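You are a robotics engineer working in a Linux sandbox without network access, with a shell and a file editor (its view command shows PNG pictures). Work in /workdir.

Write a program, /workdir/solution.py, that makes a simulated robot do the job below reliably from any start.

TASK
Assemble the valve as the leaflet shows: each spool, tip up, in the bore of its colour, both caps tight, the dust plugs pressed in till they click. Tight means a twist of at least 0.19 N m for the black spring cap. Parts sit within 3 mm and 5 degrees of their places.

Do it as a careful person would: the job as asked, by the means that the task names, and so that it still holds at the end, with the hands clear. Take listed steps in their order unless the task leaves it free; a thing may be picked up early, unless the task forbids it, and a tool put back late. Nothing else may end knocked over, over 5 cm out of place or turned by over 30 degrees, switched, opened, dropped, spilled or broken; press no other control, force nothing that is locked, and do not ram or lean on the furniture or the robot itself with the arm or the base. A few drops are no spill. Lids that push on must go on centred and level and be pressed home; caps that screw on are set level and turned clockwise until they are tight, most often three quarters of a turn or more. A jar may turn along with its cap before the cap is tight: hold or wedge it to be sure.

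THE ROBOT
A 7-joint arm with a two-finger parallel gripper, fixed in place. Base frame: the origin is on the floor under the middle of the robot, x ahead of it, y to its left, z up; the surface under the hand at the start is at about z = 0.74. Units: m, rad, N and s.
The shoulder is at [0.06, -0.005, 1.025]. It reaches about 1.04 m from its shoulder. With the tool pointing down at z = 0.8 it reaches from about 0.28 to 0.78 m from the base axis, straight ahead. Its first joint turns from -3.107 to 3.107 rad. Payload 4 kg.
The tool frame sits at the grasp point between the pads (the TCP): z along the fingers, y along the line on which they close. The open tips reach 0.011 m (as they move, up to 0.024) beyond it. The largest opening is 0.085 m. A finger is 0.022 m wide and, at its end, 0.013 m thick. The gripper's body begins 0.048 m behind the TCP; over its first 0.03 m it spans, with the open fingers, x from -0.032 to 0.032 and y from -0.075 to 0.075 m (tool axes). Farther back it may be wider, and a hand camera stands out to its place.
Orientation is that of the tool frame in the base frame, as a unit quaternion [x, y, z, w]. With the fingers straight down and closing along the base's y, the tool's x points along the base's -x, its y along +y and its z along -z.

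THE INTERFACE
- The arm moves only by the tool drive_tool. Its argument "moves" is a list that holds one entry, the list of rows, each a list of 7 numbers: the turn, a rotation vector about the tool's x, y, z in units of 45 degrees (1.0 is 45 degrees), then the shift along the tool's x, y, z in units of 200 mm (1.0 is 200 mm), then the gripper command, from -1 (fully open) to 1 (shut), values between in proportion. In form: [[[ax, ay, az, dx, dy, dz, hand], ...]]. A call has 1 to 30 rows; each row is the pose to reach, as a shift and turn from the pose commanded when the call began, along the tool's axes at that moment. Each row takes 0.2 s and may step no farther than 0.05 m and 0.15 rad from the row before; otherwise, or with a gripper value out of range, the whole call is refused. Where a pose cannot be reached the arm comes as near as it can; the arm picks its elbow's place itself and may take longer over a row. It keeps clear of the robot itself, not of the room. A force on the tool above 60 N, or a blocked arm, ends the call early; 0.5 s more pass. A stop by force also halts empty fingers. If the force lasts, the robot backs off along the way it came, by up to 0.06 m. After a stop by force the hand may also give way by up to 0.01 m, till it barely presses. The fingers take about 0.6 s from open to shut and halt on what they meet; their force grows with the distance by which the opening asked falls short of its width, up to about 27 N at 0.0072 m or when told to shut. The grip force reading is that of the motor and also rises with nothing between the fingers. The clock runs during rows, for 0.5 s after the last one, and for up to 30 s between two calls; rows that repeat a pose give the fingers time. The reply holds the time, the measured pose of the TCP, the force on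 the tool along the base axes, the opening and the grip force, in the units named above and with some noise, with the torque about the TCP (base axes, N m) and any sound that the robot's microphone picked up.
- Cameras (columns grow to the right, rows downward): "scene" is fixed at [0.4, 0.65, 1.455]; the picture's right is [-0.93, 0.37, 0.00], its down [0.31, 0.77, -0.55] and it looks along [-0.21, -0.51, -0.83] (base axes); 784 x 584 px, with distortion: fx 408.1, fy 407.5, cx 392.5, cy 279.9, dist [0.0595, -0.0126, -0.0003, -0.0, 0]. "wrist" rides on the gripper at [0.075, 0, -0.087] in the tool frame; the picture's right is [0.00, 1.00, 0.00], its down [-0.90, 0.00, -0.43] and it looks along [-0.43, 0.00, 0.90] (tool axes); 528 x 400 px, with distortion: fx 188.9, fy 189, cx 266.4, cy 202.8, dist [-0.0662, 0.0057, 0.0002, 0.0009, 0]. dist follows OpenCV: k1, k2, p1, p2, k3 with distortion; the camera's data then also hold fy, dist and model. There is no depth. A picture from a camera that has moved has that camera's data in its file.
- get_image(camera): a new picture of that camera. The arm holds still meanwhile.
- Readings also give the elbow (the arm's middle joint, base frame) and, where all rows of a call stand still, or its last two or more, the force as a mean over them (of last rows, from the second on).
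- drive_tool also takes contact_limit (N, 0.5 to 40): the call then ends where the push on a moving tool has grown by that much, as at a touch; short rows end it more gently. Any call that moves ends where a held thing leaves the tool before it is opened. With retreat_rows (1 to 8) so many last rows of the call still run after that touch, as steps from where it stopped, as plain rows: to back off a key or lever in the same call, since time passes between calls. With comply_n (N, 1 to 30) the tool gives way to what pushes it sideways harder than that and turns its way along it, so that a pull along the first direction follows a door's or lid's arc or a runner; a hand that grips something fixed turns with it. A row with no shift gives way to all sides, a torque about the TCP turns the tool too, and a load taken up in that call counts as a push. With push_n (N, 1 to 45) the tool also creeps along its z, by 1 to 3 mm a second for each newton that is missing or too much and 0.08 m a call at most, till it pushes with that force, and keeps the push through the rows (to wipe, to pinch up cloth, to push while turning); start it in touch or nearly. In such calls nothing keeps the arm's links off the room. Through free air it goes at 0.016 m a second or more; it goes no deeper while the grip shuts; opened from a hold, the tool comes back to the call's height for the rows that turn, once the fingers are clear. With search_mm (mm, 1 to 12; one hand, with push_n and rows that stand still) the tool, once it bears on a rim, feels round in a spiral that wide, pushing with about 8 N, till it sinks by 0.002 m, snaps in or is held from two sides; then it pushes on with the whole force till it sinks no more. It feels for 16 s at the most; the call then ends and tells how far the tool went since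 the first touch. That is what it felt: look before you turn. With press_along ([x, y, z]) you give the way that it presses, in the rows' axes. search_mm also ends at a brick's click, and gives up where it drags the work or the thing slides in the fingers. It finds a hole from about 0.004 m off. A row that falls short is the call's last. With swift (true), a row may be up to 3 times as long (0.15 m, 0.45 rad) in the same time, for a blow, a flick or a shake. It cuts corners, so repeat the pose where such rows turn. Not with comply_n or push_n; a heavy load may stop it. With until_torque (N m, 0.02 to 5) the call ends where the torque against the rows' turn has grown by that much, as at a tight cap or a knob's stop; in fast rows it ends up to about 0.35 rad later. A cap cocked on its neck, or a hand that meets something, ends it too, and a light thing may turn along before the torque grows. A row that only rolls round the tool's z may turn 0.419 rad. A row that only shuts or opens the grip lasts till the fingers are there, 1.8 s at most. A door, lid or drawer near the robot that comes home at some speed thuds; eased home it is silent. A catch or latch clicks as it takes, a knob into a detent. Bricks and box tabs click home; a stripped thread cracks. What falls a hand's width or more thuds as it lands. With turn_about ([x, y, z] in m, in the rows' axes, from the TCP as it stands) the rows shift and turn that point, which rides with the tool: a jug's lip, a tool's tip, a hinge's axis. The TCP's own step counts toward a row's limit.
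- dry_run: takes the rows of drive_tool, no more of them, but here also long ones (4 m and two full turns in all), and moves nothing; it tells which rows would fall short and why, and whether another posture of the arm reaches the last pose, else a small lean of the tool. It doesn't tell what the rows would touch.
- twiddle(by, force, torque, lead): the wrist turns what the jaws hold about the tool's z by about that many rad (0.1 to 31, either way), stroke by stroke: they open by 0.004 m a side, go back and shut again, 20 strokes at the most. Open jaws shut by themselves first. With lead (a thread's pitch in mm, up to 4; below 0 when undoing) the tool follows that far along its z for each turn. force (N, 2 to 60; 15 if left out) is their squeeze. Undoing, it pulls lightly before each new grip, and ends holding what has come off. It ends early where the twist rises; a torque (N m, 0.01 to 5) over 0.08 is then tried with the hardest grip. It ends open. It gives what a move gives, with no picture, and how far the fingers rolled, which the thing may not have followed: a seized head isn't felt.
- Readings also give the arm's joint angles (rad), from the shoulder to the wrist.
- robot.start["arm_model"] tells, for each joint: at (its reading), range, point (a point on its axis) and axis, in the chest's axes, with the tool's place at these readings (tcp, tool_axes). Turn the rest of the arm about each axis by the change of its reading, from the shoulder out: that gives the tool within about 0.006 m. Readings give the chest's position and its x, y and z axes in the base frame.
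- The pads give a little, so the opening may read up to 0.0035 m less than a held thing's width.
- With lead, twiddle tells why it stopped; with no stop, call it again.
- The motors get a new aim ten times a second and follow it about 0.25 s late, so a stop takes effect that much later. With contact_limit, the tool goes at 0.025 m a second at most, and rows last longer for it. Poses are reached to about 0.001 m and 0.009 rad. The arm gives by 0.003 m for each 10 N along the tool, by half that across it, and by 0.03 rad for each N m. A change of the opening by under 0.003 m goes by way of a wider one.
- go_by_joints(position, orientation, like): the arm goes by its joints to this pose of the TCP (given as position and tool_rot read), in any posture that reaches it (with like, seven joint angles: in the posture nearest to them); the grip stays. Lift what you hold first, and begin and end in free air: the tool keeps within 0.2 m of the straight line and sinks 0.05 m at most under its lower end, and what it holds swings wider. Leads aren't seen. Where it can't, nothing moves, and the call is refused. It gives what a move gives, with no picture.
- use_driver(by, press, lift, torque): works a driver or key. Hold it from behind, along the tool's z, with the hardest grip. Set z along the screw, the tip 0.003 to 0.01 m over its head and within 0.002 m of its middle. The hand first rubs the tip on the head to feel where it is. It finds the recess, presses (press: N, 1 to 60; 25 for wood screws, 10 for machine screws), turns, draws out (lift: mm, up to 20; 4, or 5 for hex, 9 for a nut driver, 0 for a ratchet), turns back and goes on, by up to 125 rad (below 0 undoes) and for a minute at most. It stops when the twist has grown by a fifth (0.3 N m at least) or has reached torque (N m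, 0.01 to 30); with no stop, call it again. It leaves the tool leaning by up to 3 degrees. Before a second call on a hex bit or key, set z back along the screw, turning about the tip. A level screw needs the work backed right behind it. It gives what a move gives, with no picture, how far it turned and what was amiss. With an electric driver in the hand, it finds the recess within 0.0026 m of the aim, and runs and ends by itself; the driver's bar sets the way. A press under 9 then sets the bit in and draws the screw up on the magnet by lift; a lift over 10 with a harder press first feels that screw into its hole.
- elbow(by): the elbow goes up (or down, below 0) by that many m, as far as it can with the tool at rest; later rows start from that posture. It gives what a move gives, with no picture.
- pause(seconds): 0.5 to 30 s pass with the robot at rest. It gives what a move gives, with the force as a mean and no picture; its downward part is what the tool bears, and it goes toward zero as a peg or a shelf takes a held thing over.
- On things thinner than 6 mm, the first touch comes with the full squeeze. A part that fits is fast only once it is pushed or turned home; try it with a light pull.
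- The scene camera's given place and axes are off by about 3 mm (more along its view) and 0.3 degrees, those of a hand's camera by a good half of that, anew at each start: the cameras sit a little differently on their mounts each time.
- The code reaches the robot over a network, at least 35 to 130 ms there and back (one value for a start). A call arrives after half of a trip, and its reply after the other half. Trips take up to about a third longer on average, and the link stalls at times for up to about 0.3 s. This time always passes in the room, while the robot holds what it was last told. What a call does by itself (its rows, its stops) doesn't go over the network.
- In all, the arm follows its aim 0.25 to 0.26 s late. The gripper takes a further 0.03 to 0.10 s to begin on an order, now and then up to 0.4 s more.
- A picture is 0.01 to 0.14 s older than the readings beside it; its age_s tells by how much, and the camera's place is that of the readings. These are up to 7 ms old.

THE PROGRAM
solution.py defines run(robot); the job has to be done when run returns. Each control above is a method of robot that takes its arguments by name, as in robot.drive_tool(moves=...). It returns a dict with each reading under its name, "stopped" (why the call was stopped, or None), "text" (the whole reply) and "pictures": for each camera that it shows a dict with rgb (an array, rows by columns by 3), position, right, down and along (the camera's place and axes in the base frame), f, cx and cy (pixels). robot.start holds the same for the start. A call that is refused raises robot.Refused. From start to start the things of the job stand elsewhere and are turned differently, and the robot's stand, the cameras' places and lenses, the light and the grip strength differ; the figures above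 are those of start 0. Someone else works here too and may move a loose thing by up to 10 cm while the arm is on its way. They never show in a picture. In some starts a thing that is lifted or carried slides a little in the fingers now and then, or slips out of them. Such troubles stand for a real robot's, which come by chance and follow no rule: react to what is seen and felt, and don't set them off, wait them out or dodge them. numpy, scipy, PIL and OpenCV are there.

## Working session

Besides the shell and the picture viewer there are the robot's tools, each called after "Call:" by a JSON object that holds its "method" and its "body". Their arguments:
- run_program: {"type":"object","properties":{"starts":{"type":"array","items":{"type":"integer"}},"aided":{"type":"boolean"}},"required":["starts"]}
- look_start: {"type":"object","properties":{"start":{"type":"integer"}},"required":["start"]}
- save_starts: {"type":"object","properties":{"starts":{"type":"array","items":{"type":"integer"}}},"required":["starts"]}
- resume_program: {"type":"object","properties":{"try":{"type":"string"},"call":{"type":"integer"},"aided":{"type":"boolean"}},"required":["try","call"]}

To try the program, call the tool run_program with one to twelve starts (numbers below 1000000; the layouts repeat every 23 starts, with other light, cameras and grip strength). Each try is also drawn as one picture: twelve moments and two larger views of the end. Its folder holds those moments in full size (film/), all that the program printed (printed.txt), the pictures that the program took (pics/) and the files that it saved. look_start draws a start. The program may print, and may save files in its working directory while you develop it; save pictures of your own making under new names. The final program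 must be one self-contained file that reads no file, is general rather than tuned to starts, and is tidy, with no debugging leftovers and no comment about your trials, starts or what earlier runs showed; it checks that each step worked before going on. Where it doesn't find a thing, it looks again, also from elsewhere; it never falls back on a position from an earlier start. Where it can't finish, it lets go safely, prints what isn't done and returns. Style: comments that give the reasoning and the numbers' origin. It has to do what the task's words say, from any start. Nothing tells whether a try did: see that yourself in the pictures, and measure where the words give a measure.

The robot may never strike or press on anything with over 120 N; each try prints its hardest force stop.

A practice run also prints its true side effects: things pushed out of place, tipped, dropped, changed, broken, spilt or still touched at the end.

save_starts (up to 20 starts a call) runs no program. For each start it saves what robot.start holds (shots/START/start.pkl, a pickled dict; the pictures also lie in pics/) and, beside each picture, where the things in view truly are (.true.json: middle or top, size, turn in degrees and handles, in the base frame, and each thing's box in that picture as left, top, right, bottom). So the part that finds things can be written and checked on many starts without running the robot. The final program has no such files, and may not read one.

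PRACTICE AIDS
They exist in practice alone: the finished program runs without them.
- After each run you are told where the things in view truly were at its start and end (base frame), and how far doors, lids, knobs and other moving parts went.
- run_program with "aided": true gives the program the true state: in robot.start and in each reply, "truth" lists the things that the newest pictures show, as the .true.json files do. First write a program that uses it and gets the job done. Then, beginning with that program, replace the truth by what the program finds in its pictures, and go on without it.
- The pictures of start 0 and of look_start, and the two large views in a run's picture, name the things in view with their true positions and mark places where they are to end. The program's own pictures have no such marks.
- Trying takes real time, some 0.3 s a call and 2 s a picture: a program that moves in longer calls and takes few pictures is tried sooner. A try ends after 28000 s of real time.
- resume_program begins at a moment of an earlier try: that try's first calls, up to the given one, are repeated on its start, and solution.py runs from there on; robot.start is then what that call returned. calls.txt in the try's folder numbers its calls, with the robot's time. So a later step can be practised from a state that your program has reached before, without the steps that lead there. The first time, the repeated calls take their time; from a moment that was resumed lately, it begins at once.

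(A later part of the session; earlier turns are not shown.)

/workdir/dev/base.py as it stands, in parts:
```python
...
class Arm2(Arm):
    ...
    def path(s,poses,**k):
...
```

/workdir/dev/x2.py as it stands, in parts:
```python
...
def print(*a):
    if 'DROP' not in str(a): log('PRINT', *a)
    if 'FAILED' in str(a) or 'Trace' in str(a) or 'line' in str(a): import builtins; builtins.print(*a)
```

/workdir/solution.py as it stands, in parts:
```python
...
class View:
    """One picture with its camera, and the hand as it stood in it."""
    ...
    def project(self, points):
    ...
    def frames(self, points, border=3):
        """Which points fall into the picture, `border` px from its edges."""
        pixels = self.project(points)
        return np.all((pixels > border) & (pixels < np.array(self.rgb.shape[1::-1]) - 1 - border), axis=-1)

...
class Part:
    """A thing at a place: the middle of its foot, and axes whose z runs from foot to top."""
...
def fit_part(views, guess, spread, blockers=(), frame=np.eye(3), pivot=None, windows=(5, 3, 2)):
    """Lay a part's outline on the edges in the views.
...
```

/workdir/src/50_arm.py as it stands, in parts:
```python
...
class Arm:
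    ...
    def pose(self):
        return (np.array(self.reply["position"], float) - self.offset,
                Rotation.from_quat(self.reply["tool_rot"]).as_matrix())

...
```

```bash
cd /workdir && cat > dev/t30.py <<'E'
# per unaided run: the picture of each bore just before its cap is set (cap hovering -> use the one after the last spring)
import sys,glob,json,re,numpy as np,cv2
sys.path.insert(0,'/workdir')
import solution as S
from PIL import Image
def load(p):
    d=json.load(open(p[:-3]+'json')); d['rgb']=np.array(Image.open(p).convert('RGB')); return S.View(d),d['rgb']
caps={1012:((.416,.431),(.473,.374)),1013:((.31,.607),(.367,.551)),1014:((.416,.501),(.473,.445)),1015:((.649,.06),(.649,-.02)),1016:((.487,.36),(.544,.303)),1017:((.599,.21),(.599,.13)),1018:((.499,.21),(.499,.13)),1019:((.275,.572),(.332,.515)),1020:((.381,.466),(.438,.409)),1021:((.599,.16),(.599,.08)),1022:((.487,.289),(.544,.233)),1023:((.649,-.14),(.649,-.22)),
1024:((.275,.501),(.332,.445)),1025:((.416,.431),(.473,.374)),1026:((.381,.466),(.438,.409)),1027:((.31,.537),(.367,.48)),1028:((.381,.607),(.438,.551)),1029:((.416,.501),(.473,.445)),1030:((.649,.16),(.649,.08)),1031:((.537,-.31),(.48,-.367)),1032:((.346,.572),(.402,.516)),1033:((.537,-.381),(.48,-.438)),1034:((.649,.26),(.649,.18)),1035:((.416,.431),(.473,.374))}
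def bore_scores(v,c,kind,z):
    return S.fit_part([v],S.Part(kind,[*c,z]),[.001,.001,.002,0,0,0])
tiles={'ring':[], 'spring':[]}
for d in sorted(glob.glob('runs/027_start*')+glob.glob('runs/028_start*')):
    s=int(d.split('start')[1]); tw=[int(l.split()[0]) for l in open(d+'/calls.txt') if 'twiddle' in l][0]
    P=[p for p in sorted(glob.glob(d+'/pics/*_wrist.png')) if 16<int(p.split('/')[-1][:3])<=tw]
    V=[load(p) for p in P]; mid=np.array([*np.mean(caps[s],0),.85])
    near=[i for i,(v,_) in enumerate(V) if np.linalg.norm(v.origin-mid)<.2 and v.frames(mid[None],40)[0]]
    for name,kind,z in (('ring',S.RING,S.BOSS_TOP),('spring',S.SPRING,.844)):
        best=None
        for i in near:
            f=[bore_scores(V[i][0],c,kind,z) for c in caps[s]]; m=min(x.match for x in f)
            if best is None or m>best[0]: best=(m,i,f)
        m,i,f=best; v,rgb=V[i]; c=v.project(mid); x,y=int(np.clip(c[0],100,428)),int(np.clip(c[1],70,330))
        t=cv2.resize(rgb[y-70:y+70,x-100:x+100],None,fx=1.3,fy=1.3,interpolation=cv2.INTER_CUBIC).copy(); cv2.putText(t,str(s),(3,14),0,.5,(255,255,255),1); tiles[name].append(t)
        print(s,name,P[i][-13:-10],'match %.2f'%m,[np.round((x.foot-[*c,z])*1e3,1).tolist() for x,c in zip(f,caps[s])])
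for n,T in tiles.items(): Image.fromarray(np.vstack([np.hstack(T[i:i+6]) for i in range(0,24,6)])).save(f'view/final_{n}.png')
E
python3 dev/t30.py
```

```text
1012 ring 145 match 0.37 [[2.0, -0.8, 0.2], [1.8, -0.1, -0.2]]
1012 spring 177 match 0.78 [[0.3, -0.6, -2.3], [0.6, -0.4, -3.4]]
1013 ring 156 match 0.39 [[-0.5, 0.8, 1.5], [0.3, -0.5, 1.7]]
1013 spring 195 match 0.83 [[-0.8, 0.9, -0.5], [-0.9, -0.8, -1.1]]
1014 ring 163 match 0.38 [[0.2, 2.5, -2.9], [-0.9, 0.2, -1.3]]
1014 spring 187 match 0.74 [[-0.4, 0.6, -1.4], [-1.7, 1.1, -1.6]]
1015 ring 145 match 0.40 [[0.3, -0.2, -0.6], [0.0, -1.2, -0.2]]
1015 spring 199 match 0.75 [[0.0, 0.1, -0.7], [-0.2, -0.2, -2.4]]
1016 ring 205 match 0.46 [[-0.1, -0.7, -0.5], [-1.4, -1.1, -0.0]]
1016 spring 205 match 0.10 [[-0.7, -1.5, 0.6], [-1.0, -0.4, 3.0]]
1017 ring 171 match 0.35 [[-0.1, -0.3, 0.6], [-0.2, 0.1, -0.8]]
1017 spring 194 match 0.13 [[-0.9, -0.5, -2.7], [-1.4, -0.5, 3.2]]
1018 ring 165 match 0.39 [[1.1, -0.9, -1.2], [1.5, -0.4, -1.5]]
1018 spring 200 match 0.81 [[1.0, -0.3, -3.4], [0.8, -1.7, -3.2]]
1019 ring 178 match 0.39 [[1.2, 1.0, -2.1], [1.4, 0.3, 0.4]]
1019 spring 204 match 0.79 [[-0.2, 1.0, -0.5], [-0.2, 0.2, -1.9]]
1020 ring 195 match 0.39 [[-0.7, 0.3, 0.6], [-1.4, 0.5, 0.7]]
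1020 spring 195 match 0.70 [[-1.6, 0.2, 1.0], [-2.9, 0.7, -0.5]]
1021 ring 197 match 0.40 [[2.1, 1.2, -1.5], [1.0, 0.3, -0.4]]
1021 spring 207 match 0.82 [[1.8, 1.6, -0.6], [0.5, -0.2, -2.7]]
1022 ring 146 match 0.38 [[-1.9, 0.4, 0.9], [-1.6, -1.1, 0.1]]
1022 spring 173 match 0.10 [[-0.7, 2.2, 1.7], [-2.4, 0.5, 4.8]]
1023 ring 133 match 0.51 [[0.5, -0.6, -2.2], [0.9, -1.4, -0.9]]
1023 spring 189 match 0.76 [[0.9, 0.1, -2.0], [0.6, -1.4, -3.9]]
1024 ring 174 match 0.39 [[0.3, -0.1, -1.1], [-0.2, -0.6, 1.1]]
1024 spring 017 match 0.00 [[0.0, 0.0, 0.0], [0.0, 0.0, 0.0]]
1025 ring 202 match 0.40 [[-0.1, 0.3, 0.1], [-2.0, 0.9, 0.3]]
1025 spring 202 match 0.09 [[-1.2, -0.6, 0.2], [-0.9, -0.5, 3.4]]
1026 ring 188 match 0.38 [[1.0, -0.5, -2.3], [0.2, -0.3, -1.0]]
1026 spring 198 match 0.74 [[-0.1, -0.7, -2.2], [-0.4, -0.1, -3.2]]
1027 ring 136 match 0.38 [[-0.2, -0.3, -0.6], [0.7, -0.3, 0.5]]
1027 spring 184 match 0.65 [[0.5, -0.6, -2.8], [0.5, 0.0, -2.5]]
1028 ring 169 match 0.40 [[0.1, 1.1, -0.9], [0.6, 0.6, -0.4]]
1028 spring 194 match 0.09 [[-0.1, 1.2, 0.5], [-0.9, -0.5, 2.7]]
1029 ring 160 match 0.41 [[1.4, 0.8, -1.0], [1.8, -0.2, 1.4]]
1029 spring 197 match 0.73 [[0.3, 0.9, -0.7], [0.4, -0.5, -1.4]]
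1030 ring 216 match 0.37 [[0.1, -0.3, -2.7], [-0.2, -0.8, -0.2]]
1030 spring 216 match 0.14 [[-0.7, -0.7, -2.4], [-1.5, -1.5, 4.0]]
1031 ring 146 match 0.38 [[-1.4, -1.0, 0.2], [-0.2, -0.6, 0.1]]
1031 spring 178 match 0.70 [[-2.7, -0.3, -3.4], [-1.8, -1.3, -1.9]]
1032 ring 155 match 0.42 [[-0.1, 1.6, 0.4], [-0.6, 0.6, -0.4]]
1032 spring 206 match 0.66 [[-0.6, 1.5, -0.5], [-1.0, 1.0, -3.2]]
1033 ring 148 match 0.39 [[0.8, -0.8, -2.0], [0.9, -0.8, -1.1]]
1033 spring 184 match 0.62 [[1.5, -0.2, -1.4], [1.0, 0.1, -3.4]]
1034 ring 179 match 0.39 [[0.6, 0.2, -1.8], [0.9, -0.6, 1.5]]
1034 spring 191 match 0.74 [[-0.2, 0.5, 0.5], [-0.1, -1.7, -1.2]]
1035 ring 257 match 0.37 [[0.1, 1.3, -1.2], [-2.1, -0.8, 4.0]]
1035 spring 257 match 0.11 [[-0.2, 0.7, -0.4], [-2.4, -0.7, 5.9]]
```

View /workdir/view/final_spring.png

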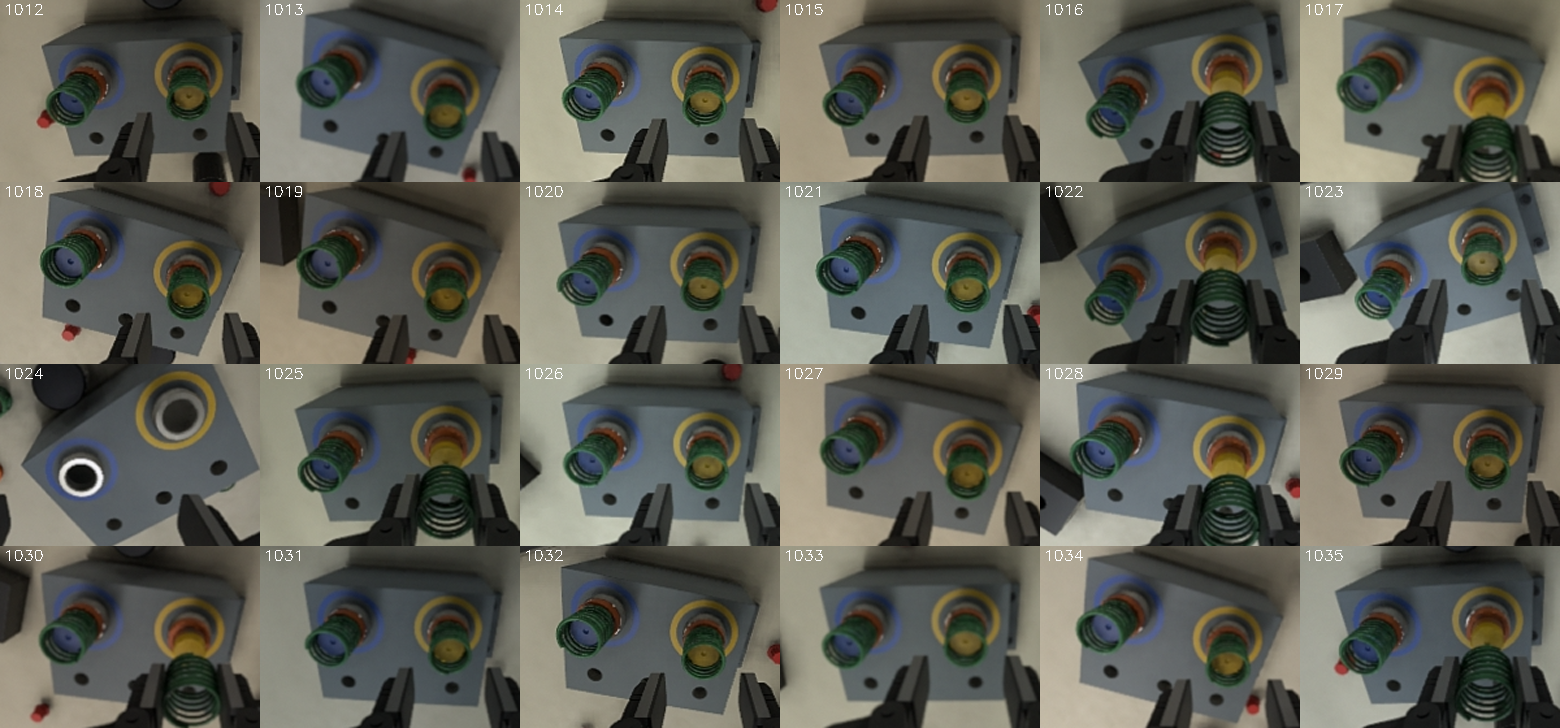

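View /workdir/view/final_ring.png

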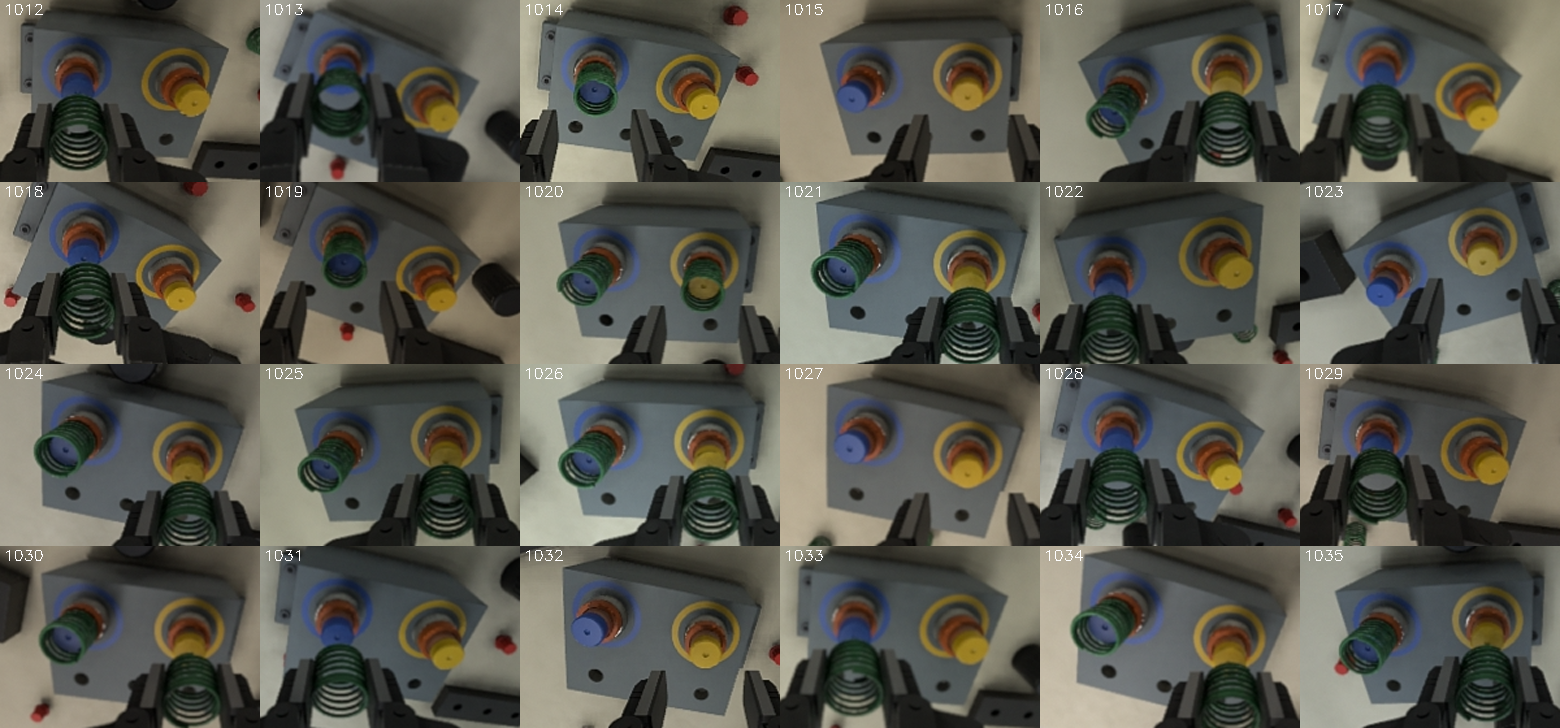

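```bash
cd /workdir && cat > dev/t31.py <<'E'
exec(open('dev/t30.py').read().split("tiles={")[0])
T=[]
for s,n in ((1016,205),(1017,194),(1022,173),(1024,174),(1025,202),(1028,194),(1030,216),(1035,257)):
    d=glob.glob(f'runs/02[78]_start{s}')[0]; p=[p for p in sorted(glob.glob(d+'/pics/*_wrist.png')) if int(p.split('/')[-1][:3])>n][0]
    v,rgb=load(p); c=v.project(np.array([*np.mean(caps[s],0),.85])); x,y=int(np.clip(c[0],100,428)),int(np.clip(c[1],70,330))
    t=cv2.resize(rgb[y-70:y+70,x-100:x+100],None,fx=1.5,fy=1.5,interpolation=cv2.INTER_CUBIC).copy(); cv2.putText(t,str(s),(3,14),0,.5,(255,255,255),1); T.append(t)
Image.fromarray(np.vstack([np.hstack(T[:4]),np.hstack(T[4:])])).save('view/final_spring2.png')
# troubles: pictures round each re-survey
rows=[]
for s in (1015,1017,1028,1035):
    d=glob.glob(f'runs/02[78]_start{s}')[0]; P=sorted(glob.glob(d+'/pics/*_wrist.png'))
    Z=[json.load(open(p[:-3]+'json'))['position'][2] for p in P]
    i=[i for i in range(9,len(P)-2) if min(Z[i:i+3])>1.07][0]
    print(s,[p[-13:-10] for p in P[i-2:i+5]])
    R=[]
    for p in (P[i-2],P[i-1],P[i+3],P[i+4]):
        t=cv2.resize(np.array(Image.open(p).convert('RGB')),None,fx=.75,fy=.75,interpolation=cv2.INTER_AREA).copy(); cv2.putText(t,f'{s} {p[-13:-10]}',(3,14),0,.5,(255,255,0),1); R.append(t)
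    rows.append(np.hstack(R))
Image.fromarray(np.vstack(rows)).save('view/final_trouble.png')
E
python3 dev/t31.py
```

```text
1015 ['245', '256', '266', '269', '271', '273', '277']
1017 ['023', '027', '042', '044', '047', '050', '053']
1028 ['133', '137', '149', '152', '154', '156', '160']
1035 ['023', '026', '040', '043', '045', '048', '053']
```

View /workdir/view/final_spring2.png

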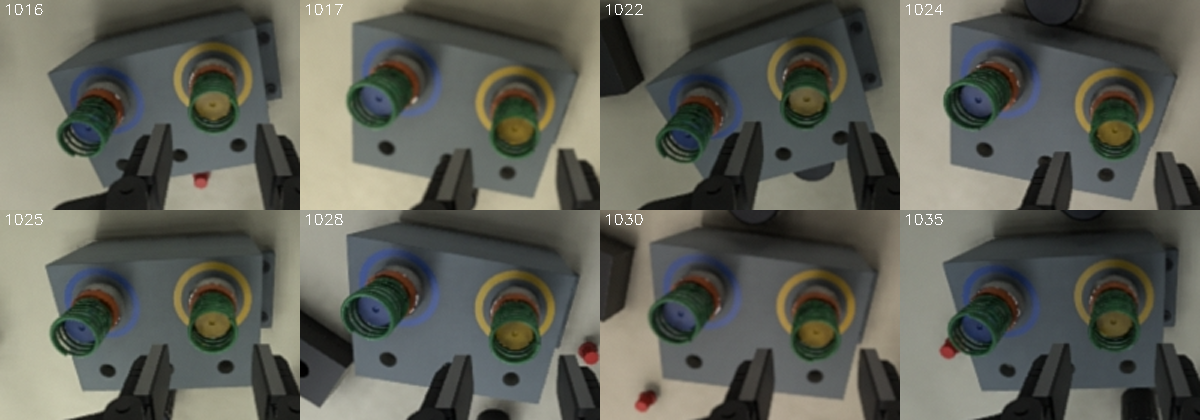

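View /workdir/view/final_trouble.png

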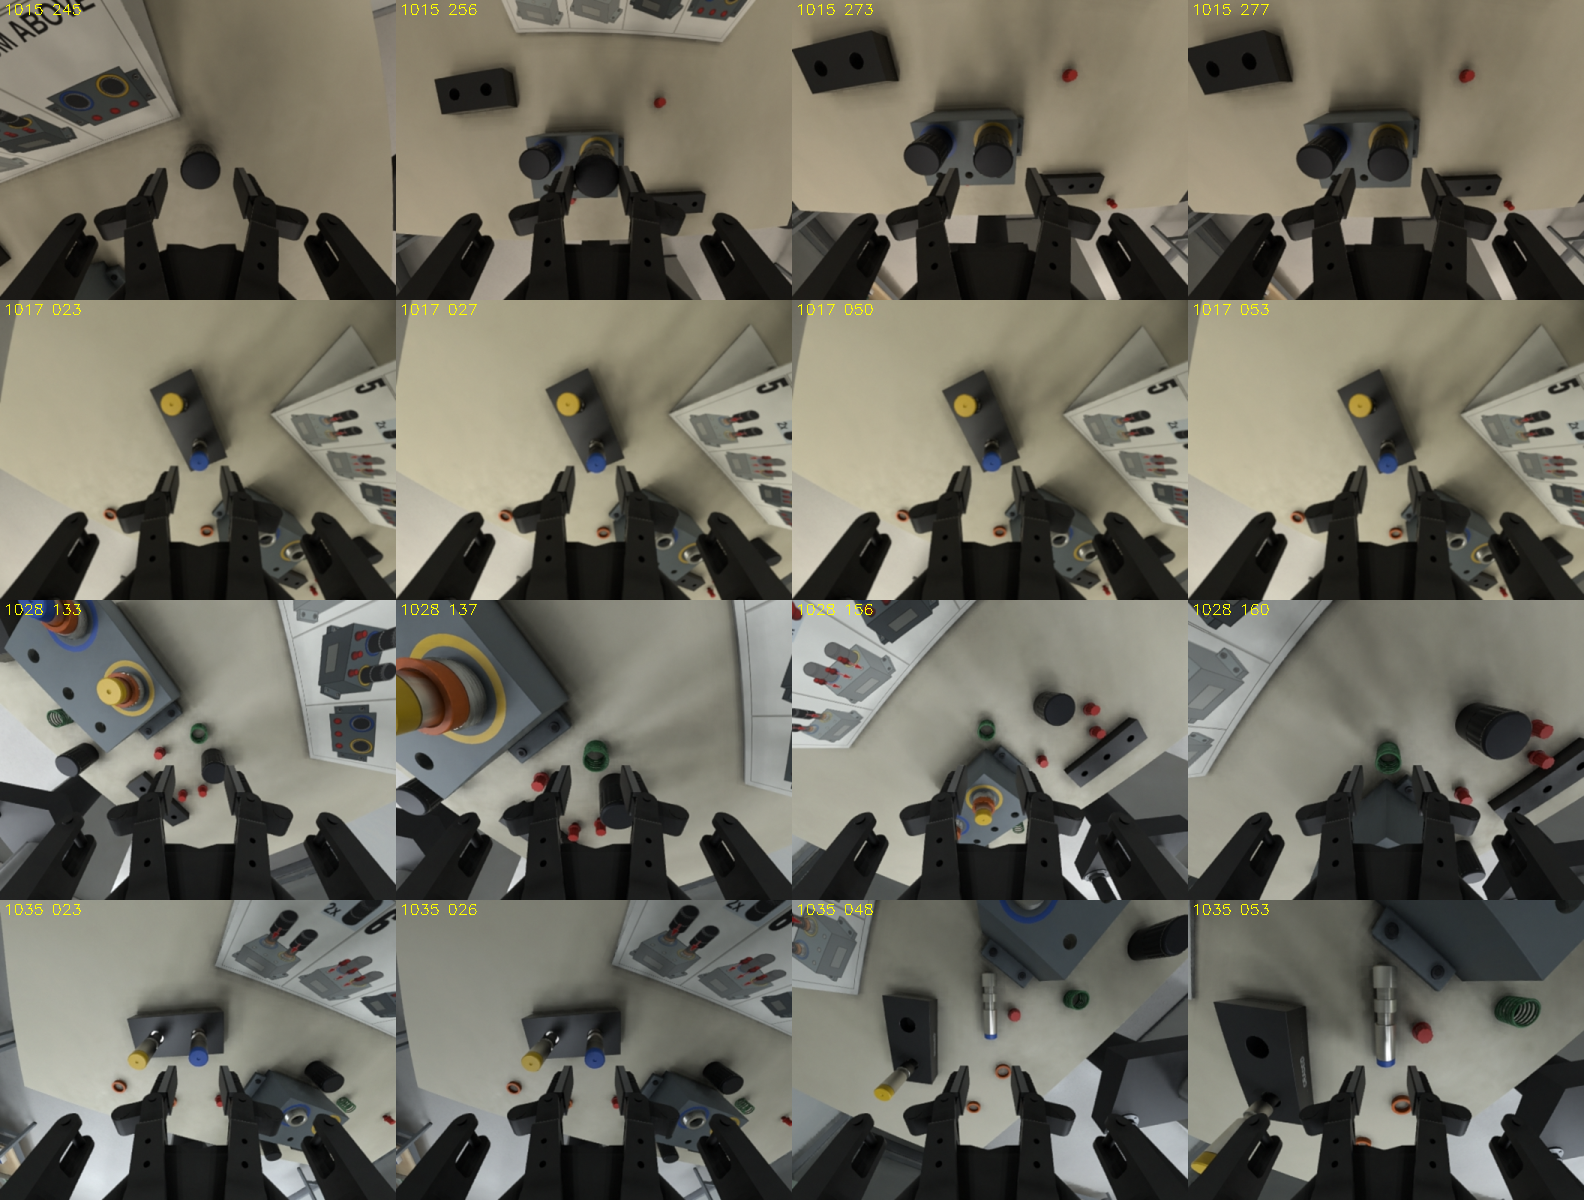

